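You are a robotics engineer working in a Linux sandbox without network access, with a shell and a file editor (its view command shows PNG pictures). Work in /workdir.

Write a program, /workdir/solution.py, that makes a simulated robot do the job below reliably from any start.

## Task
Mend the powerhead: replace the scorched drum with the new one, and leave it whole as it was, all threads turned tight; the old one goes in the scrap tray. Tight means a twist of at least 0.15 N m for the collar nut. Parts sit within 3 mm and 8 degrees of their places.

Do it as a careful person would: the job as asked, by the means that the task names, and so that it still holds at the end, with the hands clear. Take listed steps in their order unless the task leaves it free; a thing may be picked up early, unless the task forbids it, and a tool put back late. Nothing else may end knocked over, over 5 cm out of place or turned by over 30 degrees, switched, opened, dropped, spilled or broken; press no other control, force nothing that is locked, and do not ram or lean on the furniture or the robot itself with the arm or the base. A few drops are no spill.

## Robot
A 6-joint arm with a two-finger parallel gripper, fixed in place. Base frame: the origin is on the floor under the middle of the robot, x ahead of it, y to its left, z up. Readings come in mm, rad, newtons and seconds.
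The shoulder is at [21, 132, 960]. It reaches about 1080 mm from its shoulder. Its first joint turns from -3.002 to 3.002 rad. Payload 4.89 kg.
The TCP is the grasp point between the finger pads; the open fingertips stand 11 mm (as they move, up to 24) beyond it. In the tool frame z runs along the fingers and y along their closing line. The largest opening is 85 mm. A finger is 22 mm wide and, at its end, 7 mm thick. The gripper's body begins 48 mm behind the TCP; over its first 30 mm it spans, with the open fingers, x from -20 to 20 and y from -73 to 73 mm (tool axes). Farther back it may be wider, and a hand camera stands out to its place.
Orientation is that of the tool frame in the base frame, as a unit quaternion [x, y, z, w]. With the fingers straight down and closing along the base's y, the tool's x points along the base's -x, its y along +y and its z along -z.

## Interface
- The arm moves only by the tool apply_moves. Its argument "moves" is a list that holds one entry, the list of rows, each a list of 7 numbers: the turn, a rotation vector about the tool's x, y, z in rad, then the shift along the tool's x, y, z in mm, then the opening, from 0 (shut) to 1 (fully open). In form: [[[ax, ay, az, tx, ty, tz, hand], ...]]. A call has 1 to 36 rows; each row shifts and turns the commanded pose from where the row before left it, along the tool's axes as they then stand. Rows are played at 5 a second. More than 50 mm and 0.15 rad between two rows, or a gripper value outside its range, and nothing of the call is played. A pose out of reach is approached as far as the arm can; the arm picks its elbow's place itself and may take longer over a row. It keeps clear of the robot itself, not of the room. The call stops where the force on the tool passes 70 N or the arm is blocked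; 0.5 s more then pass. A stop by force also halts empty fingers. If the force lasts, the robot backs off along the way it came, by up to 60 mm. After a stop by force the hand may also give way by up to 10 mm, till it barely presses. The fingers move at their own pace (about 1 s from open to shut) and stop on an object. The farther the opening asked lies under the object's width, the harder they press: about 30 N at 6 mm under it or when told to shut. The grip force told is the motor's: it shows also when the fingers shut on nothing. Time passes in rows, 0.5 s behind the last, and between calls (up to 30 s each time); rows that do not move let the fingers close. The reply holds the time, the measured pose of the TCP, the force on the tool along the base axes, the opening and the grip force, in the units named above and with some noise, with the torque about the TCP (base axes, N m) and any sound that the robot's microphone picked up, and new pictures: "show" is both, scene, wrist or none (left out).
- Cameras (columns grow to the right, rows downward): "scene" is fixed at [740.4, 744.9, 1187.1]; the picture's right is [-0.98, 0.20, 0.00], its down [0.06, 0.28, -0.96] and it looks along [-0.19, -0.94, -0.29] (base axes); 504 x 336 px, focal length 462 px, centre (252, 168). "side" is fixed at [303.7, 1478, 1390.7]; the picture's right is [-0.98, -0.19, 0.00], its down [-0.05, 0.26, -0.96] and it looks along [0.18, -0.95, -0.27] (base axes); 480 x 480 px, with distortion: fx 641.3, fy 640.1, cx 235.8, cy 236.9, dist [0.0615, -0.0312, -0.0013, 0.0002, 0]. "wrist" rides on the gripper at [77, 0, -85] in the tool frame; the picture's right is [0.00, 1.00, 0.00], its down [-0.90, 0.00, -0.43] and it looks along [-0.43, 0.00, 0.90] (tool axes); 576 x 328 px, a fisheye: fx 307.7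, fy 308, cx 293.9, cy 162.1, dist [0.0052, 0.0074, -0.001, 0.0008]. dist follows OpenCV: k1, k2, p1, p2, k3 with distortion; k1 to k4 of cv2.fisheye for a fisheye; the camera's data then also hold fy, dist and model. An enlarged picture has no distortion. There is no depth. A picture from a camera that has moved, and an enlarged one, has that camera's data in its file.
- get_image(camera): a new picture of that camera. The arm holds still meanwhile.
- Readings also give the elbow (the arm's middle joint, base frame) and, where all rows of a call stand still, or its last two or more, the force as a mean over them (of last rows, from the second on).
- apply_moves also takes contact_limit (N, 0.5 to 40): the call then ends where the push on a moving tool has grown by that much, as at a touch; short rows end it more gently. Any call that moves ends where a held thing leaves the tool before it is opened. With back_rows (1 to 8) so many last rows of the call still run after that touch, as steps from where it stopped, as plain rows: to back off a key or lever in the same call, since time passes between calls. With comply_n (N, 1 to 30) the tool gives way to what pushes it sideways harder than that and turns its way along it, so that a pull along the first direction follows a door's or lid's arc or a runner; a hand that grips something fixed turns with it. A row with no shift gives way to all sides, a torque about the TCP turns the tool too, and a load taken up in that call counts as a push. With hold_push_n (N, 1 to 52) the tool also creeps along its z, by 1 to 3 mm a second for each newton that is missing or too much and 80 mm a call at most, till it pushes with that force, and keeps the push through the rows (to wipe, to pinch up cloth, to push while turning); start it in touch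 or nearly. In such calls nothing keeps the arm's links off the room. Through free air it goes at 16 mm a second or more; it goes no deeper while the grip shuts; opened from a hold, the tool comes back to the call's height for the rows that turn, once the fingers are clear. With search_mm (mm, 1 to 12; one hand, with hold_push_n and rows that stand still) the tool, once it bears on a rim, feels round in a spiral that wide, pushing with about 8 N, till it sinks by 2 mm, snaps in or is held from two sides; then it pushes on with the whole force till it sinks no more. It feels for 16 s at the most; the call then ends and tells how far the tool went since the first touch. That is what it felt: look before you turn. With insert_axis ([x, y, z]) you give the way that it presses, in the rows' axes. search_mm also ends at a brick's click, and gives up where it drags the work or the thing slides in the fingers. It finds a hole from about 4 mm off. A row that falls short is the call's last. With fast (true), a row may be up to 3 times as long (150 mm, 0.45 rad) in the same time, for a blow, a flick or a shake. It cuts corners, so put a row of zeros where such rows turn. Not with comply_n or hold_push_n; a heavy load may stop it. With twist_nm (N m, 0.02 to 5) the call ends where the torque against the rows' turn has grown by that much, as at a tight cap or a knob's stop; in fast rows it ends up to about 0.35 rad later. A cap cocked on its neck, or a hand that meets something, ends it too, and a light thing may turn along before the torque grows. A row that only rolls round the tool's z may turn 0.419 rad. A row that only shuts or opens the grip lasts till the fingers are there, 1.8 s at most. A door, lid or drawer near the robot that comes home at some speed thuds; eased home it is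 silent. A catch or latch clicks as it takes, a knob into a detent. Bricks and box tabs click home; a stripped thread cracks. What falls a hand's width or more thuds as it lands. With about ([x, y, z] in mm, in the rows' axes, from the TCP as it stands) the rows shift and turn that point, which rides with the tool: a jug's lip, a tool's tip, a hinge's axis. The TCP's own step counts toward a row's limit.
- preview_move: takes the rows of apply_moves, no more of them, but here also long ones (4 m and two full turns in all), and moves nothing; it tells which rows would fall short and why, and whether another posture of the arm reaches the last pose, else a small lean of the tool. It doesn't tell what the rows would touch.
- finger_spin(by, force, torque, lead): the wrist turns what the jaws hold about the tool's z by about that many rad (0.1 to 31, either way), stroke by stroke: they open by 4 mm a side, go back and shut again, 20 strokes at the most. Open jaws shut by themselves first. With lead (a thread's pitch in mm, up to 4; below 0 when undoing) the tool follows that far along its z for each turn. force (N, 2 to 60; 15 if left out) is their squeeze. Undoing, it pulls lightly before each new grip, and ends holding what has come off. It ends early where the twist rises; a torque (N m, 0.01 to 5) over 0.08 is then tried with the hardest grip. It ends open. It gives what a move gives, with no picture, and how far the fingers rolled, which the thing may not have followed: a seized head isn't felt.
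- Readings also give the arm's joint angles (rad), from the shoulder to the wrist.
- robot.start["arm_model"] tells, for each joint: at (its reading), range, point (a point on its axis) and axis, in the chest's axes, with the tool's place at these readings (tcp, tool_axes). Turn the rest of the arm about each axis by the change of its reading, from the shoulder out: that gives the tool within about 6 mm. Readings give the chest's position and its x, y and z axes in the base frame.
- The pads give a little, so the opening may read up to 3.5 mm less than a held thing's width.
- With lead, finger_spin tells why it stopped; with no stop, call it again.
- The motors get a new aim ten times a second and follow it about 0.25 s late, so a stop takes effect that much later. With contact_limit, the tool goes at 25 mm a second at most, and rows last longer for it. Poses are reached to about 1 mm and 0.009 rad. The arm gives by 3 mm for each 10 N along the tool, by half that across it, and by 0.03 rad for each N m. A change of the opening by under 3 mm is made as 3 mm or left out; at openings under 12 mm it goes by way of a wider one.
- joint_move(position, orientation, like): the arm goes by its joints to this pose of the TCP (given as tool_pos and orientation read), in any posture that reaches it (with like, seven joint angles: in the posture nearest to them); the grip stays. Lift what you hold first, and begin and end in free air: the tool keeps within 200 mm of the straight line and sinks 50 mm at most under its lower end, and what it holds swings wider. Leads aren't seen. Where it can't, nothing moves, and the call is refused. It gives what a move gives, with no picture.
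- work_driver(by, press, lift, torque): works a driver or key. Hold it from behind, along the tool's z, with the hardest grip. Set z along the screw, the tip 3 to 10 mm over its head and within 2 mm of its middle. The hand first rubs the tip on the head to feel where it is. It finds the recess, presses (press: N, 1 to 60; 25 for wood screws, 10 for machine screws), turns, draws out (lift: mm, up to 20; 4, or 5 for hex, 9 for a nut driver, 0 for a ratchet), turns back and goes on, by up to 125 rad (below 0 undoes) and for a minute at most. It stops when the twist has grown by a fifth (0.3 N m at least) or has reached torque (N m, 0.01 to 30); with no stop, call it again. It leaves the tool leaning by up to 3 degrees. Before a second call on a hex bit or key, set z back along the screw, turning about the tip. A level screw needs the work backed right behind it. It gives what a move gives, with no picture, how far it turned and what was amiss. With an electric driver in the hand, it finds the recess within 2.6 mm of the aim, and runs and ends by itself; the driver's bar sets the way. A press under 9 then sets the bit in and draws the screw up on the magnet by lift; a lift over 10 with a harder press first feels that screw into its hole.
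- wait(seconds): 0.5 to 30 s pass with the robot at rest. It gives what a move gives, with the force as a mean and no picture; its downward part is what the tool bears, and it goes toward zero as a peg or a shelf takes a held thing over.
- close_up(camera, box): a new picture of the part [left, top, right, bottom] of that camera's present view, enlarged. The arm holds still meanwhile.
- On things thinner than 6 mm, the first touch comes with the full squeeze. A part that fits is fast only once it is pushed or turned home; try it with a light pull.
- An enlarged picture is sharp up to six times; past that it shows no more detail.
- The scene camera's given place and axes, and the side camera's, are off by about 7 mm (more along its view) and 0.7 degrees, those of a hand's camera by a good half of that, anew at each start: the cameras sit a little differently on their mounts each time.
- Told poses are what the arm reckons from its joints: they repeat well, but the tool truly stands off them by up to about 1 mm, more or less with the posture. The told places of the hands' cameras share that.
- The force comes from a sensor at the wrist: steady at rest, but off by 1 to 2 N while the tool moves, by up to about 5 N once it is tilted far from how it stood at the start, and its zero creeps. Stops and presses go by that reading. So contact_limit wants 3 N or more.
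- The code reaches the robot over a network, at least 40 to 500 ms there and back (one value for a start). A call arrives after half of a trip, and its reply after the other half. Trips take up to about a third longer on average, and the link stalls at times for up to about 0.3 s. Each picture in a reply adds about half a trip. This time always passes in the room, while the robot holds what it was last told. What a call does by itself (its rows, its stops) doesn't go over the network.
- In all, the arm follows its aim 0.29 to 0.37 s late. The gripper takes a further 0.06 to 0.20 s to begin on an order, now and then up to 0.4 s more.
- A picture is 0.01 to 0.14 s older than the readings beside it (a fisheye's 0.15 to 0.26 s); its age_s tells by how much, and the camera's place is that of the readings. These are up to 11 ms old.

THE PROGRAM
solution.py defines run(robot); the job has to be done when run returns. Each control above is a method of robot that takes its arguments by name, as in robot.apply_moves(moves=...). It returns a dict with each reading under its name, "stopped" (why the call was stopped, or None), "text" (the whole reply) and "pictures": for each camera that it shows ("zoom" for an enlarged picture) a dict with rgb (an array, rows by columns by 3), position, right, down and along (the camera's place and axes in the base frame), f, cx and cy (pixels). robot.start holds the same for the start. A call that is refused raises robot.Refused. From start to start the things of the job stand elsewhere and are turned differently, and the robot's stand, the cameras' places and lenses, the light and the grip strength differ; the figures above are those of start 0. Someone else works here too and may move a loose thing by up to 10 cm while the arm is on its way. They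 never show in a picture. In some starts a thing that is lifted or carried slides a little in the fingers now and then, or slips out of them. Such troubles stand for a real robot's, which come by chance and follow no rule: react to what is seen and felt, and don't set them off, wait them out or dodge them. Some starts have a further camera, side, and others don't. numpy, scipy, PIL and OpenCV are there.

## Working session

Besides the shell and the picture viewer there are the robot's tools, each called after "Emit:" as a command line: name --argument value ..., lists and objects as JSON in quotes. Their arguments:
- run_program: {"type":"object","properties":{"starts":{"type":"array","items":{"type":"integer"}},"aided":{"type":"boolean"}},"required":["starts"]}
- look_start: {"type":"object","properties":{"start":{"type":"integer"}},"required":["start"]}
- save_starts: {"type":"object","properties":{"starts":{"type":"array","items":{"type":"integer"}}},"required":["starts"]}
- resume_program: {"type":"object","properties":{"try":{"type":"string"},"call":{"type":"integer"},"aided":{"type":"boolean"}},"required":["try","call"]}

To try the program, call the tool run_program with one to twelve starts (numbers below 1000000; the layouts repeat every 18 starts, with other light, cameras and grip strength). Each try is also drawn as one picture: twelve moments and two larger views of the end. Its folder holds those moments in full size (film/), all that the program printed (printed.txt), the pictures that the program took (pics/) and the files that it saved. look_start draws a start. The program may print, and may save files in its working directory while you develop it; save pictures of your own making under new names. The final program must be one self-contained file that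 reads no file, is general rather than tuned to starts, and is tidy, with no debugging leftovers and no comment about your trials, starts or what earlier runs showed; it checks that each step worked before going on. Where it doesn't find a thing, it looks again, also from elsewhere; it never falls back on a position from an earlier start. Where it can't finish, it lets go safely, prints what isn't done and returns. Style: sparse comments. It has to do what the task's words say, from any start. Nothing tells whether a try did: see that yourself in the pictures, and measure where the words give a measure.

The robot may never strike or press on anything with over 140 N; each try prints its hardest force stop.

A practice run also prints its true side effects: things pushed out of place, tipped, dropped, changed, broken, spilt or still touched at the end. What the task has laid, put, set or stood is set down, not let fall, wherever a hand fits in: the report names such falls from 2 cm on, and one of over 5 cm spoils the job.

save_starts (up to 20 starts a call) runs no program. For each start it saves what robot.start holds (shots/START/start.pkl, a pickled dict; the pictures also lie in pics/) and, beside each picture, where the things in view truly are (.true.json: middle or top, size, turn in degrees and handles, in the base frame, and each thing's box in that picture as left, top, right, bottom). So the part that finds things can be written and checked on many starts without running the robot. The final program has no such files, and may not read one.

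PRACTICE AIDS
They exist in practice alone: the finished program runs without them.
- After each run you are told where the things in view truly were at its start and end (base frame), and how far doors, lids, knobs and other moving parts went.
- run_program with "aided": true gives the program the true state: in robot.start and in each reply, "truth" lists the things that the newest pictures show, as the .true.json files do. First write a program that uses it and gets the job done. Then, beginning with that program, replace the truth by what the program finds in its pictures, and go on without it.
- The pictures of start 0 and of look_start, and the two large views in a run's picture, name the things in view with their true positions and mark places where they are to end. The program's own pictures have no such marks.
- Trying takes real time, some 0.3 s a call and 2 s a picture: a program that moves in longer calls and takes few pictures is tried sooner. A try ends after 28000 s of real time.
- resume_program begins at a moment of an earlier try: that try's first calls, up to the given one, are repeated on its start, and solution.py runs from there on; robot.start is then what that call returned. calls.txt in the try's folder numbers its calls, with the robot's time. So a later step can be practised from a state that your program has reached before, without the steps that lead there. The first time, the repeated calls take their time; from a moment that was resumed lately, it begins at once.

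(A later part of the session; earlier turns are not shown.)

```bash
cd /workdir && sed -n 89,130p runs/032_start57/log.txt | cut -c1-200; echo; sed -n 86,104p runs/032_start58/log.txt | cut -c1-220; echo; sed -n 311,370p runs/032_start64/log.txt | grep -v "settle<\|views_of" | cut -c1-200
```

```text
===== take off the cover
  [267] travel<spot n=17  p=[ 27.9   0.8 195.2] d=[ 0.3 -0.8  0.8] yaw=225 f=[-0.48  0.22  0.56] tz=-0.01 w=46.4  
spot clutch cover #19: [ 14.2   0.  146. ] yaw=-135.2 s=0.89 T[ 46.4   0.4 126.3] y-135 t0 z[826.0, 866.0]
  [269] grip<take n=2  p=[ 28.1   0.6 175. ] d=[ 0.1 -0.6  0. ] yaw=225 f=[-0.7  0.3  0.2] tz=0.01 w=38.3  
  [271] grip<take n=5 [5.0] p=[ 28.    0.6 158.4] d=[ 0.2 -0.6  0.1] yaw=225 f=[-0.3  0.   1. ] tz=-0.01 w=38.3  
  [272] settle<grip n=1  p=[ 28.6  -0.  158.4] d=[-0.4  0.  -0.7] yaw=225 f=[0.  0.  0.2] tz=-0.01 w=38.3  
  [274] fingers<shut_on n=2  p=[ 28.6  -0.1 158.5] d=[-0.4  0.1 -0.8] yaw=225 f=[ 0.01 -0.06  0.51] tz=0.01 w=26.1  
hold [-14.47  -0.01  12.37] 26.1
gripped clutch cover #20: [ 13.8  -0.2 146. ] yaw=-135.3 s=0.66 T[ 45.7  -0.3 126.3] y-135 t0 z[826.0, 866.0]
hold [-14.84   0.19  12.37] 26.1
  [278] lift_out<pick n=9 [12.0] p=[ 28.6  -0.2 201.6] d=[-0.4  0.2 -0.9] yaw=225 f=[-0.2  0.  -2.1] tz=-0.02 w=26.1  
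  [285] travel<touch_down n=28  p=[536.5  25.2  73.8] d=[ 0.8  0.  -0.8] yaw=225 f=[-0.41 -0.4  -1.85] tz=0.0 w=26.1  
  [287] touch_down<land n=10 [4.0] p=[537.   25.4  62.4] d=[  0.3  -0.2 -14.4] yaw=225 f=[-0.1  0.4 -1.8] tz=0.0 w=26.1 stopped in row 7: the force on the tool changed  
set down clutch cover off by 9.3
  [291] travel<touch_down n=12  p=[421.9 179.6  73.4] d=[ 0.9  0.6 -0.4] yaw=225 f=[-0.08 -0.2  -1.66] tz=-0.01 w=26.1  
  [293] touch_down<land n=10 [4.0] p=[422.  179.8  60.8] d=[  0.8   0.4 -12.8] yaw=225 f=[ 0.4  0.2 -2.4] tz=-0.03 w=26.1 stopped in row 7: the force on the tool changed  
set down clutch cover off by 7.7
STOP there is no room to set the clutch cover down
  [296] stand_clear<run n=63 [4.0] p=[422.  180.4  57.7] d=[   0.    -0.6 -246.9] yaw=225 f=[-0.2  1.  -0.6] tz=0.0 w=26.1 stopped in row 3: the force on the tool changed  
  [298] fingers<withdraw n=2  p=[422.1 180.4  57.8] d=[-0.1  0.  -0.1] yaw=225 f=[-0.42  0.59  0.4 ] tz=0.0 w=38.3  
  [300] withdraw<stand_clear n=3  p=[422.6 180.4  85.8] d=[-0.7 -0.1 -0.1] yaw=225 f=[0.08 0.04 0.15] tz=-0.01 w=38.3  
  [302] stand_clear<run n=5  p=[422.9 179.4 240.2] d=[-1.   0.9  0.1] yaw=225 f=[0.1 0.3 0.2] tz=-0.01 w=38.3  

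===== take off the cover
  [235] travel<spot n=17  p=[ 28.6   0.9 196.2] d=[-0.7 -1.  -0.2] yaw=225 f=[-0.1   0.44  0.22] tz=0.0 w=46.4  
spot clutch cover #19: [ 13.  -0. 146.] yaw=-134.9 s=0.89 T[ 46.3  -0.2 126. ] y-135 t0 z[826.0, 866.0]
  [236] grip<take n=2  p=[ 27.8   0.9 175.5] d=[-0.8 -0.9 -0.5] yaw=225 f=[-0.2  0.5  1. ] tz=0.01 w=38.4  
  [238] grip<take n=5 [5.0] p=[ 27.7   0.8 158.9] d=[-0.7 -0.8 -0.4] yaw=225 f=[-0.3  0.4  0.7] tz=0.02 w=38.4  
  [239] settle<grip n=1  p=[ 27.   -0.1 158.3] d=[ 0.   0.1 -0.6] yaw=225 f=[-0.2  0.4  0.7] tz=0.02 w=38.4  
  [240] fingers<shut_on n=2  p=[ 26.9  -0.2 158.3] d=[ 0.1  0.2 -0.6] yaw=225 f=[-0.29  0.43  1.04] tz=0.01 w=25.8  
hold [-13.93  -0.18  12.28] 25.8
gripped clutch cover #20: [ 12.5   0.  146. ] yaw=-134.8 s=0.63 T[ 45.5   0.5 126. ] y-135 t0 z[826.0, 866.0]
hold [-14.46  -0.24  12.28] 25.8
  [243] lift_out<pick n=9 [12.0] p=[ 26.7   0.  201.3] d=[ 0.3  0.  -0.6] yaw=225 f=[-0.3  1.  -2.3] tz=-0.01 w=25.8  
  [245] travel<touch_down n=28  p=[188.2   7.  216.8] d=[ 348.9   17.7 -144.4] yaw=225 f=[ 0.1 -0.3  0. ] tz=0.02 w=0.0 stopped in row 8: the held thing left the tool;  
RETRY clutch cover a part slipped out of the fingers [188.2   7.  216.8]
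  [250] travel<views_of n=17  p=[141.1  57.4 192.2] d=[-0.3  0.   0. ] yaw=135 f=[-0.33 -0.64  0.07] tz=-0.01 w=85.1  {'heard': 'thud, thud'}
  [253] travel<views_of n=7  p=[205.7 -23.1 192.3] d=[ 0.1  0.5 -0.1] yaw=135 f=[-0.28  0.19 -0.79] tz=0.01 w=85.1  
  [255] travel<views_of n=7  p=[271.2  56.9 192.5] d=[-0.4  0.5 -0.3] yaw=135 f=[0.06 0.25 0.33] tz=-0.01 w=85.1  
inspect clutch cover 23 at [205.8   7.4  62.2] s=0.15 c=0.00 [260.8 -16.6  13.3] tilt 12 T[ 116.3 -167.8 -700. ] y-154 t0 z[0.0, 40.0]
  [262] travel<look_from n=8  p=[180.1 -39.8 239.7] d=[-0.1 -0.2  0.3] yaw=135 f=[-0.61 -0.01  0.44] tz=-0.01 w=85.1  
changes 24 (180, -40, 240) [[-17.0, 40.0], [160.0, -132.0]] [0.33 0.15] T[ 116.3 -167.8 -700. ] y-154 t0 z[0.0, 40.0]

===== fit the cover
  [570] travel<spot n=19  p=[536.8  26.2  90.3] d=[ 0.1  0.1 -0.3] yaw=225 f=[-0.32 -0.39 -0.15] tz=-0.03 w=46.0  
spot clutch cover #57: [523.1  26.7  40. ] yaw=-135.1 s=0.88 T[556.   26.9  19.8] y-135 t0 z[720.0, 760.0]
  [572] grip<take n=2  p=[537.1  26.4  69.4] d=[ 0.   0.3 -0.4] yaw=225 f=[-0.1  0.3  0.4] tz=-0.05 w=37.6  
  [574] grip<take n=5 [5.0] p=[537.   26.2  52.7] d=[ 0.1  0.5 -0.2] yaw=225 f=[-0.1  0.1  0.2] tz=-0.03 w=37.6  
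  [577] fingers<shut_on n=2  p=[537.1  26.6  52.1] d=[ 0.   0.1 -0.4] yaw=225 f=[-0.33  0.18  0.44] tz=-0.07 w=26.0  
hold [-14.    -0.11  12.05] 26.0
gripped clutch cover #58: [522.8  26.3  40. ] yaw=-135.1 s=0.62 T[556.   26.9  19.8] y-135 t0 z[720.0, 760.0]
hold [-14.3    0.24  12.05] 26.0
  [579] lift_out<pick n=1 [12.0] p=[537.1  26.5  56.2] d=[0.  0.2 0.5] yaw=225 f=[-0.3 -0.1 -2.1] tz=-0.04 w=26.0  
  [585] travel<bring_over n=28  p=[ 28.9   1.8 210.5] d=[-0.8 -1.6 -0.4] yaw=225 f=[-0.54 -0.09 -1.84] tz=-0.05 w=26.0  
inhand clutch cover 0.56 #59: [ 14.    1.5 198.4] yaw=-135.1 s=0.62 T[ 47.7   1.5 177.8] y-135 t0 z[878.0, 919.0]
  [587] lower_onto<step n=3 [6.0] p=[ 28.6   1.7 198.6] d=[-0.5 -1.5 -0.5] yaw=225 f=[-0.5  0.1 -2. ] tz=-0.02 w=26.0  
  [590] lower_onto<step n=22 [6.0] p=[ 27.1  -0.1 194.7] d=[  1.    0.3 -40.4] yaw=224 f=[ 2.1  0.1 -2.2] tz=0.04 w=26.0 stopped in row 5: the force on the tool changed  
lowered clutch cover short 36.6 xy [-1.  -0.2 36.6] [ 2.1  0.1 -2.2]
  [591] lower_onto<step n=2  p=[ 28.1  -0.2 197.5] d=[-1.   0.1 -0.8] yaw=224 f=[ 0.1  0.1 -2.2] tz=-0.06 w=26.0  
  [592] lower_onto<step n=1 [6.0] p=[ 29.2  -0.1 198.9] d=[-1.1  0.3 -0.8] yaw=224 f=[-0.2 -0.1 -2.3] tz=-0.05 w=26.0  
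  [598] lower_onto<step n=22 [6.0] p=[ 27.5   0.3 169.1] d=[  0.6  -0.1 -14.8] yaw=224 f=[ 0.5  0.5 -2.7] tz=0.0 w=26.0 stopped in row 17: the force on the tool changed 
lowered clutch cover short 11.1 xy [-0.7  0.1 11.1] [ 0.5  0.5 -2.7]
  [616] lower_onto<step n=2 [9.0, 2.5] p=[ 26.3   0.8 157.4] d=[ 1.2 -0.5 11.7] yaw=224 f=[0.54 0.7  5.03] tz=-0.05 w=26.0  {'the tool went since the first touch': [1.4, 0.7, -0.8]}
  [617] lower_onto<step n=2 [6.0] p=[ 25.8   1.4 157.3] d=[ 2.3 -1.4 -3. ] yaw=224 f=[-0.6  0.4  1. ] tz=-0.09 w=26.0 stopped in row 2: the force on the tool changed  
lowered clutch cover short -1.0 xy [-2.1  1.4 -1. ] [-0.6  0.4  1. ]
  [620] fingers<withdraw n=2  p=[ 25.5   1.4 157.3] d=[0.3 0.  0. ] yaw=224 f=[-0.23 -0.04 -0.48] tz=-0.05 w=38.4  
  [621] withdraw<check_seated n=3  p=[ 24.1   1.4 184.3] d=[1.2 0.1 1. ] yaw=224 f=[-0.43 -0.13 -0.26] tz=-0.06 w=38.4  
fitted clutch cover 2.05 #60: [ 12.3   1.4 146. ] yaw=-136.1 s=0.88 T[ 45.6   0.8 125.8] y-136 t0 z[826.0, 866.0]
RETRY clutch cover the clutch cover does not sit right [ 24.1   1.4 184.3]
inspect clutch cover 63 at [ 46.   -0.4 126. ] s=0.75 c=0.92 [ 45.6  -0.2 127.4] tilt 2 T[ 45.6   0.8 125.8] y-136 t0 z[826.0, 866.0]
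rescue clutch cover slant 0 w 26 cost -9 [ 27.2  -1.2 159.1] [223.74  -1.86  -1.49   0.  ]
  [640] travel<rescue n=16  p=[ 26.8  -3.3 203.9] d=[0.2 0.2 0.1] yaw=224 f=[ 0.02 -0.25  0.  ] tz=-0.03 w=33.2  
  [644] rescue<take n=11 [5.0] p=[ 26.7  -1.5 162.6] d=[ 0.5  0.1 -0.5] yaw=224 f=[-0.3 -0.2  0.3] tz=-0.03 w=33.2  
  [650] rescue<take n=3 [4.0] p=[ 26.9  -0.9 159.6] d=[ 0.3 -0.3 -0.5] yaw=224 f=[-0.3 -0.1  0.1] tz=-0.03 w=33.2  
  [651] rescue<take n=3 [3.0] p=[ 27.1  -0.8 158.4] d=[ 0.1 -0.4 -0.8] yaw=224 f=[0.2 0.  0.2] tz=-0.04 w=33.2  
  [653] fingers<shut_on n=2  p=[ 27.2  -0.7 157.9] d=[ 0.  -0.5 -0.3] yaw=224 f=[ 0.26 -0.39  0.13] tz=0.0 w=26.4  
hold [-13.95   0.44  10.52] 26.4
  [656] lift_out<rescue n=9 [12.0] p=[ 26.9  -0.3 200.4] d=[ 0.3 -0.9 -0.2] yaw=224 f=[-0.2  0.3 -2.6] tz=-0.06 w=26.4  
turn up 0 0
  [662] travel<touch_down n=26  p=[401.7 141.3  71.3] d=[ 0.  -0.9 -0.7] yaw=225 f=[ 0.21 -0.42 -2.04] tz=-0.02 w=26.4  
  [664] touch_down<land n=10 [4.0] p=[401.8 141.5  52.8] d=[-0.1 -1.1 -7.2] yaw=225 f=[ 0.4 -0.2 -1.5] tz=-0.06 w=26.0 stopped in row 10: the force on the tool changed 
set down clutch cover off by 2.2
  [666] fingers<withdraw n=2  p=[401.9 141.5  52.8] d=[-0.1  0.   0. ] yaw=225 f=[ 0.21 -0.12 -0.36] tz=-0.04 w=38.4  
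  [668] withdraw<let_go n=3  p=[401.7 141.3  81. ] d=[ 0.   0.1 -0.2] yaw=225 f=[-0.2   0.12 -0.22] tz=-0.04 w=38.4  
  [669] travel<spot n=3  p=[402.2 140.6  90.5] d=[-0.3  0.5 -0.5] yaw=225 f=[-0.09  0.04 -0.21] tz=-0.05 w=46.4  
spot clutch cover #64: [387.2 141.4  40. ] yaw=-135.1 s=0.88 T[420.5 141.6  19.8] y-135 t0 z[720.0, 760.0]
  [671] grip<take n=2  p=[400.7 140.9  69.1] d=[ 0.5  0.5 -0.1] yaw=225 f=[-0.3 -0.5  0.2] tz=-0.01 w=38.4  
  [673] grip<take n=5 [5.0] p=[401.  141.3  52.8] d=[ 0.2  0.1 -0.3] yaw=225 f=[ 0.  -0.2  0.4] tz=-0.04 w=38.4  
  [676] fingers<shut_on n=2  p=[401.1 141.   51.9] d=[ 0.1  0.4 -0.2] yaw=225 f=[-0.11 -0.15  0.55] tz=-0.07 w=26.0  
hold [-13.91  -0.46  11.8 ] 26.0
gripped clutch cover #65: [386.6 140.9  40. ] yaw=-135.0 s=0.63 T[419.8 140.9  19.8] y-135 t0 z[720.0, 760.0]
hold [-14.57   0.03  11.79] 26.0
```

View /workdir/runs/032_start58/film.png

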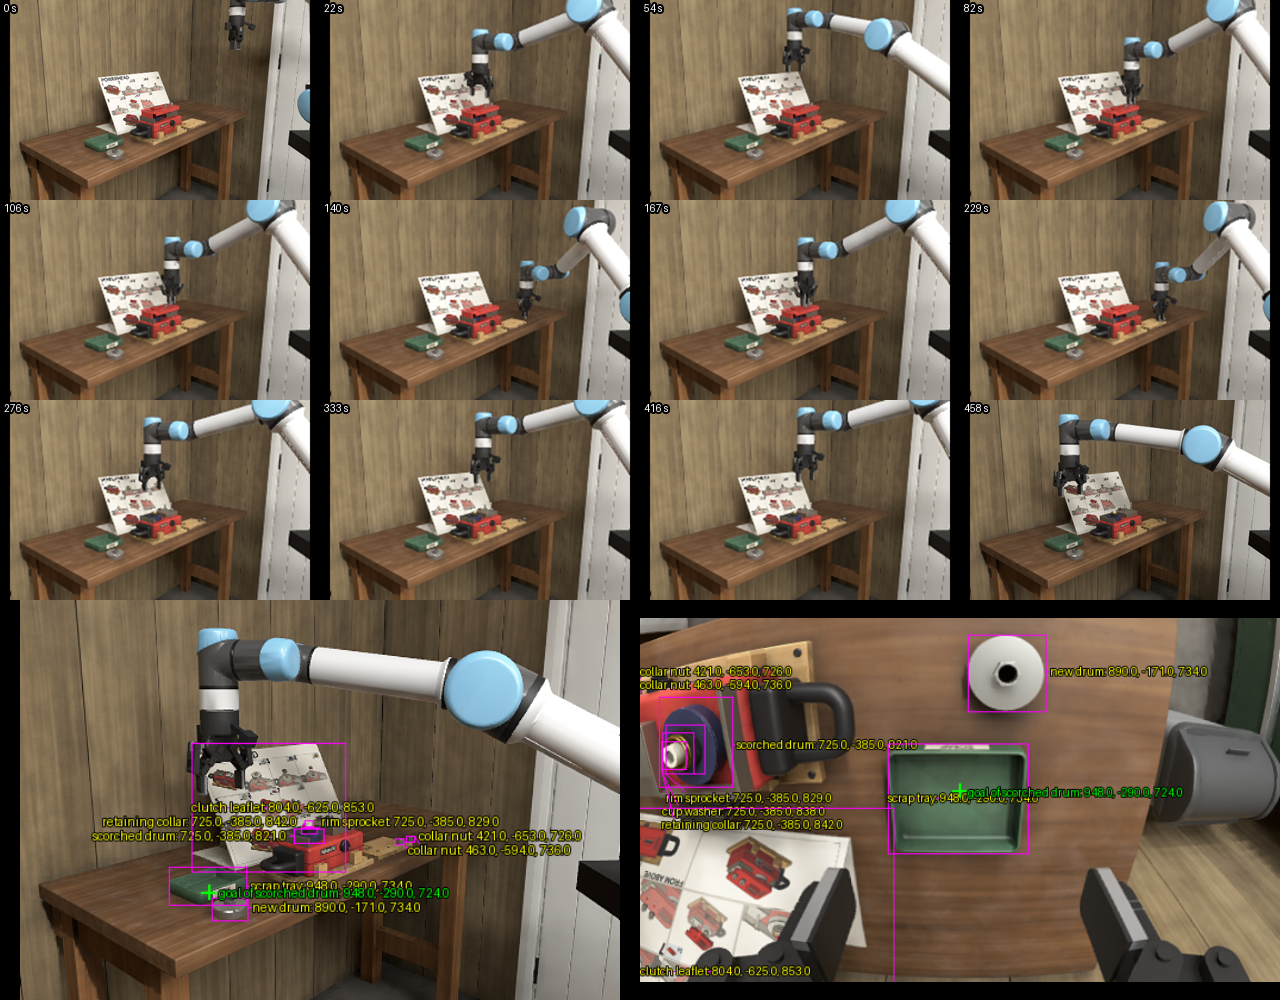

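```bash
cd /workdir && wc -l src/*.py && cat src/e_handle.py
```

```text
  354 src/a_vision.py
  195 src/b_arm.py
  196 src/c_bench.py
  335 src/d_find.py
   40 src/dbg.py
  362 src/e_handle.py
  302 src/f_job.py
 1784 total

# ---------------------------------------------------------------- handling parts

MOST_LEAN = np.radians(61)
SET_LEAN = np.radians(45)


@dataclass
class Grip:
    cost: float
    tcp: np.ndarray
    axes: np.ndarray
    width: float
    slant: float = 0.  # of the fingers to the part's axis, about their closing line

    def among(self, others, within):
        return any(np.linalg.norm(self.tcp - g.tcp) < within and np.abs(self.axes - g.axes).max() < 0.3 and self.width == g.width
                   for g in others)


def jaws_for(width):
    """The least opening with which to come down round that width."""
    return min(1.1 * width + 5, FULL_OPEN) if width else 0.


def slanted(axes, angle):
    return axes @ Rot.from_rotvec([0, angle, 0]).as_matrix()


def righting(part, slant):
    """The tilt with which a part can be set down from a grip at that slant, and the hand's lean then."""
    topples = np.arctan2(part.girth, part.height) - 0.012 * part.height
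    most = MOST_LEAN if SET_LEAN + topples < slant < MOST_LEAN + topples else SET_LEAN
    tilt = 0. if abs(slant) < most + topples else np.pi / 2 if abs(slant) < most + 1.6 else np.pi
    return tilt, np.clip(slant - np.copysign(tilt, slant), -most, most)


def square_grips(part):
    for spin, (up, slant) in product(part.grip_turns(), ((0, 0), (0.4, 0), (0.4, 0.25), (0.4, -0.25))):
        axes = slanted(part.axes @ tool_axes(spin), slant)
        tips = part.pos + part.axes @ [part.ahead, 0, (up - 1) * part.depth]
        yield Grip(up + 2 * abs(slant) - 9, tips - tip_length(part.width) * axes[:, 2], axes, part.width, slant)


def round_grips(part):
    """Grips across the widest step of a round part, or on its wall, at any slant."""
    tip, band = tip_length(part.girth), part.pos + part.band[:, None] * part.axes[:, 2]
    uphill = np.arctan2(part.axes[2, 1], part.axes[2, 0])
    for spin, slant in product(fan(uphill, np.pi, SIXTH / 4)[1:], fan(0, np.pi, np.pi / 12)[1:]):
        axes = slanted(part.axes @ tool_axes(spin), slant)
        if -axes[2, 2] < np.cos(MOST_LEAN):
            continue
        tilt, later = righting(part, slant)
        cost = 6 * tilt + np.arccos(min(-axes[2, 2], 1)) + 2 * abs(slant - later) * (tilt == 0) + abs(later) + 3 * abs(axes[2, 1])
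        for past, aside in product((10, 7, 4, 2, 1, 0, -2), (0, -3, 3, -6, 6, -8, 8, -10, 10)):
            tcp = band.mean(0) + axes @ [aside, 0, past - tip]
            x, _, z = ((band - tcp) @ axes).T
            covered = ((abs(x) < 10) & (z < tip - 1)).mean() * np.ptp(part.band)
            if covered >= min(2.5, np.ptp(part.band)):
                yield Grip(cost - 0.3 * min(covered, 9) + 0.05 * abs(aside), tcp, axes, part.girth, slant)
        if part.wall and abs(slant) > 2.8:
            for side in (-1, 1):
                yield Grip(cost - 4, band.mean(0) + axes @ [0, side * part.wall, 1 - tip_length(5)], axes, 5., slant)


def face_grips(part):
    """Grips across the two faces of a part that stands on its edge."""
    tip = tip_length(part.height)
    for side, roll in product((1, -1), fan(0, np.pi, np.pi / 12)[1:]):
        axes = slanted(part.axes @ Rot.from_rotvec([side * np.pi / 2, 0, 0]).as_matrix(), roll)
        for past in (0.25, 0, -0.15):
            tcp = part.middle() + axes[:, 2] * (past * part.girth - tip)
            yield Grip(22 - 4 * past + np.arccos(min(-axes[2, 2], 1)), tcp, axes, part.height)


class Handler(Workplace):
    """Picks parts up, however they lie, and sets them down."""

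    def usual_yaw(self, part):
        return self.frame.yaw if part is self.cover else self.front

    def pose_for(self, tcp, axes):
        yaw, lean = yaw_and_lean(axes)
        return np.array([*tcp, nearest(yaw, np.mean(self.arm.yaw_limits(tcp))), *lean])

    def has_room(self, things, tcp, axes, width, gap=0.6):
        """Whether the hand can come down on tcp along its fingers and shut there on that width."""
        pose = self.pose_for(tcp, axes)
        low, high = self.arm.yaw_limits(tcp)
        ways = [-back * axes[:, 2] + up * UP for back, up in ((0, 0), (12, 0), (26, 0), (45, 0), (45, 30), (45, 60))]
        cloud = tcp + hand_cloud(width, jaws_for(width)) @ axes.T
        spare = np.linalg.norm(pose[4:])
        return (low + spare < pose[3] < high - spare
                and all(things.gaps(cloud[::thin] + way).min() > gap for thin in (13, 1) for way in ways)
                and all(self.arm.reaches(tcp + way, pose[4:]) for way in ways[::3])
                and things.gaps(self.arm.wrist(tcp, pose[4:])).min() > 55)

    def plain_yaw(self, part):
        """The yaw at which the part can be gripped from straight above, if any."""
        if part.upright:
            things, usual = self.obstacles(part), self.usual_yaw(part)
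            for yaw in sorted(nearest(part.yaw + part.grip_turns(), usual), key=lambda yaw: abs(yaw - usual)):
                if self.has_room(things, part.grip_point() + UP, tool_axes(yaw), part.width):
                    return self.pose_for(part.pos, tool_axes(yaw))[3]
        return None

    def spot(self, part):
        """Hover over the part and measure where it lies; gives the yaw to grip it with, or None."""
        for _ in range(3):
            yaw = self.plain_yaw(part)
            if yaw is None:
                break
            self.arm.opening = part.width + 20
            self.travel(level(part.grip_point(), part.pos[2] + 50), yaw)
            fit = self.see(part, 10)
            show('spot ' + part.name, fit, part.name)  #DBG
            if fit.score < 0.45:
                break
            moved = apart(fit.pos, part.pos)
            part.put(fit.pos, fit.yaw)
            if moved < 4:
                return self.plain_yaw(part)
        return None

    def shut_on(self, part, width, under=3.5):
        arm = self.arm
        arm.fingers(0)
        if -under < arm.width - width < 1.5:
            self.hold(part)
        return self.held is part

    def hold(self, part):
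        self.held, self.grasp_width = part, self.arm.width
        self.grasp = (part.pos - self.arm.pos) @ self.arm.axes
        self.grasp_axes = self.arm.axes.T @ part.axes
        note('hold', self.grasp, self.arm.width)  #DBG

    def carried(self):
        """The held part, with its pose brought up to date."""
        part = self.held
        part.pos, part.axes = self.arm.pos + self.arm.axes @ self.grasp, self.arm.axes @ self.grasp_axes
        return part

    def withdraw(self, width):
        arm = self.arm
        self.held = None
        arm.fingers(width + 12)
        arm.shift(-28 * arm.axes[:, 2], rest=2)

    def grip(self, part, yaw):
        arm, target = self.arm, part.grip_point()
        arm.opening = part.width + 12
        arm.move(level(target, part.pos[2] + 29), yaw)
        if not arm.move(target + UP * 0.8, step=4, touch=5):
            arm.settle(target, 0.45)
            if self.shut_on(part, part.width):
                fit = self.see(part, 3, 0.1)
                show('gripped ' + part.name, fit, part.name)  #DBG
                if fit.score > 0.4:
                    part.put(fit.pos, fit.yaw)
                    self.hold(part)
                return True
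        self.withdraw(part.width)
        return False

    def take(self, part):
        """End with the part upright in the fingers."""
        failed = []
        for _ in range(12):
            if self.held is part:
                return
            sought = part.lost
            if sought:
                self.search(part, trust_last=not failed)
            yaw = self.spot(part)
            if yaw is not None:
                part.lost = not self.grip(part, yaw)
            elif sought:
                self.rescue(part, failed)
            else:
                part.lost = True
        raise Trouble(f'the {part.name} could not be picked up')

    def lift_out(self):
        """Draw the held part off its shaft or stud, or from under the handle."""
        arm, part, things = self.arm, self.carried(), self.obstacles()
        cloud = part.cloud()
        body = join(cloud, arm.pos + hand_cloud(arm.width) @ arm.axes.T) + 5 * UP
        shifts = [far * way for far in range(0, 130, 6) for way in heading(fan(0, 2.6, np.pi / 6))]
        shifts = [shift for shift in shifts if not things.overhang(cloud + shift)]
        aside = next((s for s in shifts if all(things.gaps(body + k * s).all() for k in (0.25, 0.5, 0.75, 1)) or not s.any()), shifts[0])
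        rise = max(things.floors(cloud + aside, 18).max() + 5 - cloud[:, 2].min(), 5)
        for way in ([4 * UP, aside] if aside.any() else []) + [rise * UP]:
            if arm.shift(way, step=5, touch=32 if part is self.collar else 12):
                raise Retry(f'the {part.name} is caught on something')

    def resting_tcp(self, place, axes):
        """Where the TCP is when the held part rests with its middle over place."""
        load = self.load() @ axes.T
        middle = axes @ (self.grasp + self.grasp_axes @ self.held.shape.middle)
        lowest = min(load[:, 2].min(), (hand_cloud(self.arm.width) @ axes.T)[:, 2].min())
        return place - level(middle, lowest)

    def touch_down(self, place, yaw, lean=NO_LEAN):
        """Lower the held part until it rests; tells how much too early that was."""
        arm, part = self.arm, self.held
        goal = self.resting_tcp(place, tool_axes(yaw, lean))
        self.travel(goal + UP * (20 if part is self.cover else 12), yaw, lean)
        if not any(arm.move(goal - UP * depth, step=2.5, touch=4) for depth in (5, 16)):
            raise Retry(f'there is nothing under the {part.name}')
        note('set down', part.name, 'off by', round(arm.pos[2] - goal[2], 1))  #DBG
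        self.carried()
        return arm.pos[2] - goal[2]

    def let_go(self, place):
        part = self.held
        if part.axes[2, 2] > 0.9:
            part.put(level(part.pos, place[2] + part.height), part.yaw)
        else:
            part.lost = True
        self.withdraw(self.arm.width)

    def clear_place(self, part, tilt, lean):
        """A bare spot, and a pose for the hand in which it can set the part down there, with room to take it again."""
        arm, things, size = self.arm, self.obstacles(), part.shape.size
        places = [self.frame.at(u, v) for u in range(-360, 680, 20) for v in range(-60, 241, 20) if v - size > FRONT_EDGE + 30]
        side = np.sign(self.frame.local(arm.pos)[0] + 30)
        places.sort(key=lambda p: apart(p, arm.pos) + 500 * (side * self.frame.local(p)[0] < 0))
        for leans, place in product([(SET_LEAN, -SET_LEAN), (0,)] if tilt else [(0,)], places):
            place[2] = things.support(place, size)
            if place[2] > self.z(BOARD_TOP + 1) or not things.flat(place, size + 12):
                continue
            for yaw in self.usual_yaw(part) + np.array([0, 2, -2, 1, -1, 3, -3]) * np.pi / 4:
                axes = slanted(tool_axes(yaw), lean)
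                later = [slanted(tool_axes(yaw), angle) for angle in leans]
                width = part.girth if tilt else part.width
                if (self.has_room(things, self.resting_tcp(place + 5 * UP, axes), axes, arm.width, 3)
                        and all(self.has_room(things, place + 13 * UP - tip_length(width) * a[:, 2], a, width, 3) for a in later)):
                    return place, self.pose_for(place, axes)
        raise Trouble(f'there is no room to set the {part.name} down')

    def land(self, place, pose, tilt=0., lean=0.):
        """Bring the held part to rest there, or on another spot if something lies in the way."""
        part, before = self.held, 0.
        for _ in range(5):
            early = self.touch_down(place, pose[3], pose[4:])
            if early < 3 or abs(early - before) < 1.5:
                return place, pose
            before = early
            self.felt.append((Frame(place, 0.), [(0, 0, 0, 0, 0, early + 3, part.radius + 15)]))
            place, pose = self.clear_place(part, tilt, lean)
        raise Trouble(f'no bare spot was found for the {part.name}')

    def turn_up(self, slant):
        """Set the held part down as near upright as the grip allows. Grip a drum on its edge from the other side and go on."""
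        arm, part = self.arm, self.held
        tilt, lean = righting(part, slant)
        note('turn up', round(np.degrees(tilt)), round(np.degrees(lean)))  #DBG
        place, pose = self.land(*self.clear_place(part, tilt, lean), tilt, lean)
        axis = part.axes[:, 2]
        mirrored = arm.pos - 2 * axis * (axis @ (arm.pos - part.pos) - part.band.mean())
        if tilt == np.pi / 2 and part.wall and self.has_room(self.obstacles(), mirrored, tool_axes(pose[3], -pose[4:]), part.girth):
            self.held = None
            arm.fingers(part.girth + 6)
            arm.follow([np.array([*mirrored, pose[3], *-pose[4:]])], rest=2)
            if not self.shut_on(part, part.girth, 6.5):
                raise Retry(f'the {part.name} has toppled')
            self.lift_out()
            self.touch_down(place, pose[3], pose[4:])
        self.let_go(place)

    def best_grip(self, part, failed):
        things = self.obstacles(part)
        outward = tool_axes(self.usual_yaw(part))[:, 0]
        grips = [grip for grip in (*square_grips(part), *(() if part is self.cover else (*round_grips(part), *face_grips(part))))
                 if -grip.axes[2, 2] > np.cos(MOST_LEAN) and not grip.among(failed, 12)]
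        grips.sort(key=lambda grip: grip.cost - 0.2 * grip.axes[:, 0] @ outward)
        grips = list(islice((grip for grip in grips if self.has_room(things, grip.tcp, grip.axes, grip.width)), 40))
        return min(grips, key=lambda grip: grip.cost - self.has_room(things, grip.tcp, grip.axes, grip.width, 2.2), default=None)

    def best_drag(self, part, failed):
        """Where to set the shut fingertips on the part, and the shift that drags it to where there is more room."""
        things, cloud, middle = self.obstacles(part), part.cloud(), part.middle()
        top, core = level(middle, cloud[:, 2].max()), 0.8 * cloud + 0.2 * middle + UP

        def room(shift):
            return things.gaps(top + shift + np.outer([12, 40, 90], UP)).sum()

        shifts = []
        for way in heading(fan(0, 3, np.pi / 18)):
            for shift in np.outer(range(8, 50, 8), way):
                if (not things.gaps(core + shift).all() or things.floors((top + shift)[None], -5)[0] < cloud[:, 2].min() - 12
                        or self.frame.local(top + shift)[1] < FRONT_EDGE + 35):
                    break
                shifts.append(shift)
        shifts = sorted((shift for shift in shifts if np.linalg.norm(shift) > 10), key=room, reverse=True)
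        stances = sorted(product([0], (0, 4, -4, 8, -8, 11, -11), (0, 3, -3, 6, -6)), key=np.linalg.norm)
        stances += [(side * slant, side * 11, 0) for slant in (0.2, 0.35, 0.5) for side in (1, -1)]
        for gap, (slant, x, y) in product((2.5, 1.5, 0.6), stances):
            hands = (slanted(tool_axes(yaw), slant) for yaw in fan(self.front, 2.9, np.pi / 12))
            touches = (Grip(0., top + axes @ [x, y, -tip_length(0)], axes, 0.) for axes in hands)
            touches = [t for t in touches if not t.among(failed, 4) and self.has_room(things, t.tcp, t.axes, 0., gap)]
            for shift, touch in product(shifts[:24:2], touches):
                if all(self.has_room(things, touch.tcp + k * shift, touch.axes, 0., gap) for k in (1, 0.5)):
                    return touch, shift
        raise Trouble(f'the {part.name} lies where the fingers cannot get at it')

    def drag(self, part, failed):
        arm = self.arm
        touch, shift = self.best_drag(part, failed)
        tcp, axes, pose = touch.tcp, touch.axes, self.pose_for(touch.tcp, touch.axes)
        failed.append(touch)
        arm.opening = 0.
        self.travel(tcp - 26 * axes[:, 2], pose[3], pose[4:])
        arm.move(tcp - 3 * axes[:, 2], step=4, touch=4)
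        arm.move(tcp - 8 * UP, step=1, touch=3)
        arm.shift(-1.5 * UP)
        note('nudge', loc(tcp), loc(tcp + shift), np.degrees(pose[3:]), arm.force)  #DBG
        arm.shift(shift, step=3, touch=15)
        arm.shift(-26 * axes[:, 2])
        part.pos, part.lost = part.pos + shift / 2, True

    def rescue(self, part, failed):
        """Bring a part that lies askew or out of the way to a bare spot."""
        arm, grip = self.arm, self.best_grip(part, failed)
        if grip is None:
            note('no grip', part.name)  #DBG
            return self.drag(part, failed)
        pose, fingers = self.pose_for(grip.tcp, grip.axes), grip.axes[:, 2]
        note('rescue', part.name, 'slant', round(np.degrees(grip.slant)), 'w', round(grip.width), 'cost', round(grip.cost, 1), loc(grip.tcp), np.degrees(pose[3:]))  #DBG
        arm.opening = jaws_for(grip.width)
        self.travel(grip.tcp - 45 * fingers, pose[3], pose[4:])
        if not arm.move(grip.tcp - 3 * fingers, step=4, touch=5):
            arm.settle(within=0.5)
            if not arm.move(grip.tcp, step=1, touch=4):
                arm.shift(-1.5 * UP, step=0.5, touch=3)
        try:
            if np.linalg.norm(arm.pos - grip.tcp) > 4 or not self.shut_on(part, grip.width, min(6.5, 0.6 * grip.width)):
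                raise Retry(f'the {part.name} was missed')
            self.lift_out()
            self.turn_up(grip.slant)
        except Retry as trouble:
            note('RESCUE FAILED', trouble, arm.width)  #DBG
            failed.append(grip)
            if self.held:
                self.carried()
            part.lost = True
            self.withdraw(grip.width)

    def again(self, part, step):
        """Do a step with the part, and begin it anew from where the part then is if it goes wrong."""
        for attempt in range(8):
            try:
                return step()
            except Retry as trouble:
                note('RETRY', part.name, trouble, loc(self.arm.pos))  #DBG
                if attempt == 7:
                    raise
                if self.held and isinstance(trouble, Slipped):
                    self.carried().lost = True
                    self.held = None
```

```bash
cd /workdir && cat src/f_job.py
```

```text
# ---------------------------------------------------------------- the job

class Job(Handler):

    def get_ready(self):
        self.find_powerhead()
        self.feel_height()
        self.calibrate()
        self.survey(STATIONS)
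        self.find_board()
        self.find_leaflet()
        if not self.sight_tray(self.earlier[STATIONS[0]][0]):
            self.find_tray()
        self.find_new_drum()
        at = self.frame.at
        shelf = self.board or Frame(at(280, -15, -BOARD_TOP), self.frame.yaw)
        self.sprocket.home, self.collar.home, self.nuts[0].home = (
            shelf.at(u, v, BOARD_TOP) for u, v in ((-3, 23), (55, 27), (55, -25)))
        end = self.frame.local(shelf.origin)[0] + 80
        self.washer.home, self.nuts[1].home, self.cover.home = at(end + 45, 35), at(end + 45, -25), at(end + 195, 25)

    # ---- taking apart

    def regrip_rows(self, way):
        """Open, turn back for a stroke that way, and shut on the nut again, with the pull or push on it eased."""
        arm = self.arm
        arm.opening = self.held.width + 9
        back = np.trunc(arm.room(-way) / SIXTH) * SIXTH
        rows = arm.still() + arm.roll_rows(back, np.clip(0.2 * (arm.force[2] - 1), -0.8, 0.8)) + arm.still()
        arm.opening = 0.
        return rows + arm.still()

    def unscrew(self, nut):
        arm = self.arm
        left = (self.z(nut.seat + THREAD) - self.carried().pos[2]) / PITCH * 2 * np.pi
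        for _ in range(14):
            if left < 2 and not arm.shift(UP * 4, step=1, touch=5) and arm.force[2] > -4:
                return
            rows = self.regrip_rows(1) if arm.room(1) < 1 else []
            stroke = arm.room(1)
            arm.play(rows + arm.roll_rows(0.3, step=0.1) + arm.roll_rows(stroke - 0.3, stroke * PITCH / 2 / np.pi))
            self.check_grip()
            left -= stroke
        raise Trouble('a collar nut does not come off')

    def pick(self, part):
        self.take(part)
        threaded = part in self.nuts and any(np.linalg.norm(self.carried().pos - stud) < THREAD + 4 for stud in self.studs)
        if threaded:
            self.unscrew(part)
        self.lift_out()
        if threaded:
            self.arm.roll_to(self.front)

    def park(self, part):
        self.pick(part)
        place, _ = self.land(part.home, self.pose_for(part.home, tool_axes(self.usual_yaw(part))))
        self.let_go(place)

    def take_off(self, part):
        self.again(part, lambda: self.park(part))
        if part is self.cover:
            self.survey(STATIONS[5:0:-1] + STATIONS[:5:-1])

    def in_tray(self, drum):
        view = self.look_from(STATIONS[0])
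        if not self.sight_tray(view):
            self.find_tray()
            view = self.arm.picture()
        fit = measure(view, drum.outline, self.tray.at(0, 0, TRAY_FLOOR + drum.height), 30, drum.yaw, SIXTH / 2, 3)
        show('in tray', fit, drum.name)  #DBG
        drum.lost = fit.score < 0.35
        if not drum.lost:
            drum.put(fit.pos, fit.yaw)
        return not drum.lost

    def over_tray(self, height):
        """The place in the tray for the held drum, and the lean with which the arm reaches that high over it."""
        arm = self.arm
        place = self.tray.at(0, 0, TRAY_FLOOR)
        outward = level(place - arm.shoulder, 0) / apart(place, arm.shoulder)
        for angle in np.arange(0, 0.7, 0.03):
            lean, spot = np.cross(outward, UP) * angle, place - outward * (8 if angle else 0)
            high = self.resting_tcp(spot + UP * height, tool_axes(self.front, lean))
            if arm.reaches(high, lean):
                return spot, lean, high
        raise Trouble('the scrap tray is out of reach')

    def scrap(self):
        drum = self.old_drum

        def step():
            self.pick(drum)
            for _ in range(4):
                _, lean, high = self.over_tray(65)
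                self.travel(high, self.front, lean)
                expected = self.tray.origin
                if not self.sight_tray(self.arm.picture()):
                    self.find_tray()
                if apart(expected, self.tray.origin) < 8:
                    break
            place, lean, _ = self.over_tray(65)
            self.touch_down(place, self.front, lean)
            self.let_go(place)
            if not self.in_tray(drum):
                raise Retry('the scorched drum is not in the tray')

        self.again(drum, step)

    # ---- putting together

    def follow_slide(self):
        """See whether the held part has slid along the fingers, and allow for it."""
        arm, part = self.arm, self.carried()
        view = arm.close_up(part.pos, part.radius + 9)
        self.carried()
        fit = measure(view, part.outline, part.pos, 1.5, part.yaw)
        show(f'inhand {part.name} {apart(fit.pos, part.pos):.2f}', fit, part.name)  #DBG
        if fit.score > 0.4 and apart(fit.pos, part.pos) < 0.6:
            return
        slid = best(match(view, part.outline, part.pos - UP * d, 0.4, 5, (part.yaw,)) for d in np.arange(-1, part.depth, 0.4))
        show(f'SLID {part.name} {slid.pos[2] - part.pos[2]:.2f}', slid, part.name)  #DBG
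        if slid.score > 0.4:
            self.grasp = (slid.pos - arm.pos) @ arm.axes

    def lower_onto(self, axis, gates, seat):
        """Lower the held part along an axis, lined up anew above each gate, until its top is at seat."""
        arm, part = self.arm, self.held

        def at(top):
            return level(axis, self.z(top)) - tool_axes(arm.aim[3]) @ self.grasp

        def short():
            return self.carried().pos[2] - self.z(seat)

        self.follow_slide()
        for attempt in range(3):
            for gate in gates:
                above = at(gate + part.height + 2)
                if above[2] < arm.aim[2] + 4 and not arm.move(above, step=4, touch=6):
                    arm.settle(above)
            arm.move(at(seat - 3.8), step=2, touch=6)
            if 1 < short() < 4:
                arm.move(at(seat - 1.5), step=2, rest=2)
            note('lowered', part.name, 'short', round(short(), 1), 'xy', loc(part.pos) - loc(axis), arm.force)  #DBG
            if short() < 1.2:
                return
            if attempt == 1:
                arm.play(arm.still(2), hold_push_n=9., search_mm=2.5)
                arm.aim = arm.pose.copy()
            else:
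                arm.shift(UP * 2)
        self.park(part)
        raise Retry(f'the {part.name} does not go home')

    def bring_over(self, axis, top, yaw):
        self.travel(level(axis, self.z(top + self.held.height + 14)) - tool_axes(yaw) @ self.grasp, yaw)

    def check_seated(self, part, axis, seat):
        part.put(level(axis, self.z(seat)), self.carried().yaw)
        self.withdraw(part.width)
        fit = self.see(part, 4, 0.15)
        show(f'fitted {part.name} {apart(fit.pos, axis):.2f}', fit, part.name)  #DBG
        if fit.score < 0.35 or apart(fit.pos, axis) > 1.8:
            part.lost = True
            raise Retry(f'the {part.name} does not sit right')
        part.put(part.pos, fit.yaw)

    def fit(self, part, axis, gates, yaw=0., proud=0.):
        def step():
            self.pick(part)
            hand = self.front
            if part.period:
                hand = nearest(yaw + self.arm.yaw - self.carried().yaw, hand, part.period)
            self.bring_over(axis, gates[0], hand)
            self.lower_onto(axis, gates, part.seat + proud)
            self.check_seated(part, axis, part.seat + proud)

        self.again(part, step)

    def fit_new_drum(self):
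        self.measure_shaft()
        self.fit(self.new_drum, self.shaft, [SHAFT_TOP - 8], self.frame.yaw)

    def holds_fast(self, part):
        """Try the part with a light pull; if it comes along, it stays in the fingers."""
        arm = self.arm
        self.take(part)
        start, idle = arm.aim[:3].copy(), min(arm.force[2], 0)
        for _ in range(5):
            arm.shift(UP, rest=2)
            if arm.force[2] < idle - 2.5:
                arm.move(start)
                self.withdraw(part.width)
                return True
        return False

    def fit_collar(self):
        arm, collar = self.arm, self.collar
        for push in (30, 38, 38):
            self.fit(collar, self.shaft, [SHAFT_TOP], proud=COLLAR_SNAP)
            collar.put(level(self.shaft, self.z(collar.seat)), collar.yaw)
            arm.opening = 8.
            tips_on_top = collar.pos + UP * tip_length(arm.opening)
            arm.move(tips_on_top + UP * 6, rest=3)
            arm.move(tips_on_top - UP * 0.5 * push, step=1, touch=push)
            arm.move(tips_on_top + UP * 14)
            if self.again(collar, lambda: self.holds_fast(collar)):
                return
        raise Trouble('the retaining collar does not snap home')

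    def tighten(self):
        """Turn on in small steps until the twist is there, or the jaws begin to ride over the nut's corners."""
        arm = self.arm
        *opened, shut = self.regrip_rows(-1)
        arm.play(opened)
        idle, twist = arm.torque[2], 0.
        arm.play([shut])
        width = arm.width
        for _ in range(24):
            arm.play(arm.roll_rows(-0.05))
            twist = max(twist, arm.torque[2] - idle)
            if twist > TWIST_AIMED or arm.width > width + 1:
                break
        note('twist', round(twist, 2), 'idle', idle, width, arm.width, arm.reply['grip_force'])  #DBG
        return twist > TWIST_NEEDED

    def screw_on(self, nut, stud):
        arm = self.arm

        def step():
            self.pick(nut)
            self.bring_over(stud, STUD_TOP, self.front)
            arm.roll_to(arm.yaw_limits(arm.pos)[1])
            self.lower_onto(stud, [STUD_TOP], nut.seat + THREAD + 0.6)
            arm.shift(-UP * 0.8)
            for count in range(12):
                rows = self.regrip_rows(-1) if count else []
                stroke = arm.room(-1)
                arm.play(rows + arm.roll_rows(stroke, stroke * PITCH / 2 / np.pi, 0.41 if count < 6 else 0.1), twist_nm=0.12)
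                self.check_grip()
                if arm.stopped and self.tighten():
                    self.check_seated(nut, stud, nut.seat)
                    arm.roll_to(self.front)
                    return
            raise Retry('a collar nut does not get tight')

        self.again(nut, step)

    def finish(self):
        if not self.in_tray(self.old_drum):
            self.scrap()

    def steps(self):
        return [
            ('find the powerhead, the tray and the new drum', self.get_ready),
            ('undo the outer collar nut', lambda: self.take_off(self.nuts[1])),
            ('undo the inner collar nut', lambda: self.take_off(self.nuts[0])),
            ('take off the cover', lambda: self.take_off(self.cover)),
            ('take off the retaining collar', lambda: self.take_off(self.collar)),
            ('take off the cup washer', lambda: self.take_off(self.washer)),
            ('take off the rim sprocket', lambda: self.take_off(self.sprocket)),
            ('put the scorched drum in the tray', self.scrap),
            ('fit the new drum', self.fit_new_drum),
            ('fit the rim sprocket', lambda: self.fit(self.sprocket, self.shaft, [SHAFT_TOP, HUB_TOP], self.new_drum.yaw)),
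            ('fit the cup washer', lambda: self.fit(self.washer, self.shaft, [SHAFT_TOP])),
            ('push on the retaining collar', self.fit_collar),
            ('fit the cover', lambda: self.fit(self.cover, self.frame.at(*BLOCK), [STUD_TOP], self.frame.yaw)),
            ('tighten the inner collar nut', lambda: self.screw_on(self.nuts[0], self.studs[0])),
            ('tighten the outer collar nut', lambda: self.screw_on(self.nuts[1], self.studs[1])),
            ('check the scrap tray', self.finish)]

    def stand_clear(self):
        """Lower whatever is held until it touches, let go, and raise the hand."""
        arm = self.arm
        if self.held:
            try:
                arm.shift(-UP * 250, step=4, touch=4)
            except Slipped:
                pass
            self.withdraw(arm.width)
        arm.move(arm.within_reach(level(arm.aim, max(arm.aim[2], BENCH_GUESS + 240))))


def run(robot):
    job = Job(robot)
    DBG['job'] = job; plan_drops(robot)  #DBG
    todo = job.steps()
    try:
        while todo:
            note('=====', todo[0][0])  #DBG
            todo[0][1]()
            todo.pop(0)
        print('Done: the new drum is fitted, both nuts are tight, and the scorched drum is in the tray.')
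    except (Trouble, robot.Refused) as trouble:
        print(f'Stopped: {trouble}. Not done:', '; '.join(name for name, _ in todo))
        note('STOP', trouble); robot.get_image(camera='scene')  #DBG
    try:
        job.stand_clear()
    except (Trouble, robot.Refused) as trouble:
        print('The hand could not be drawn clear:', trouble)
```

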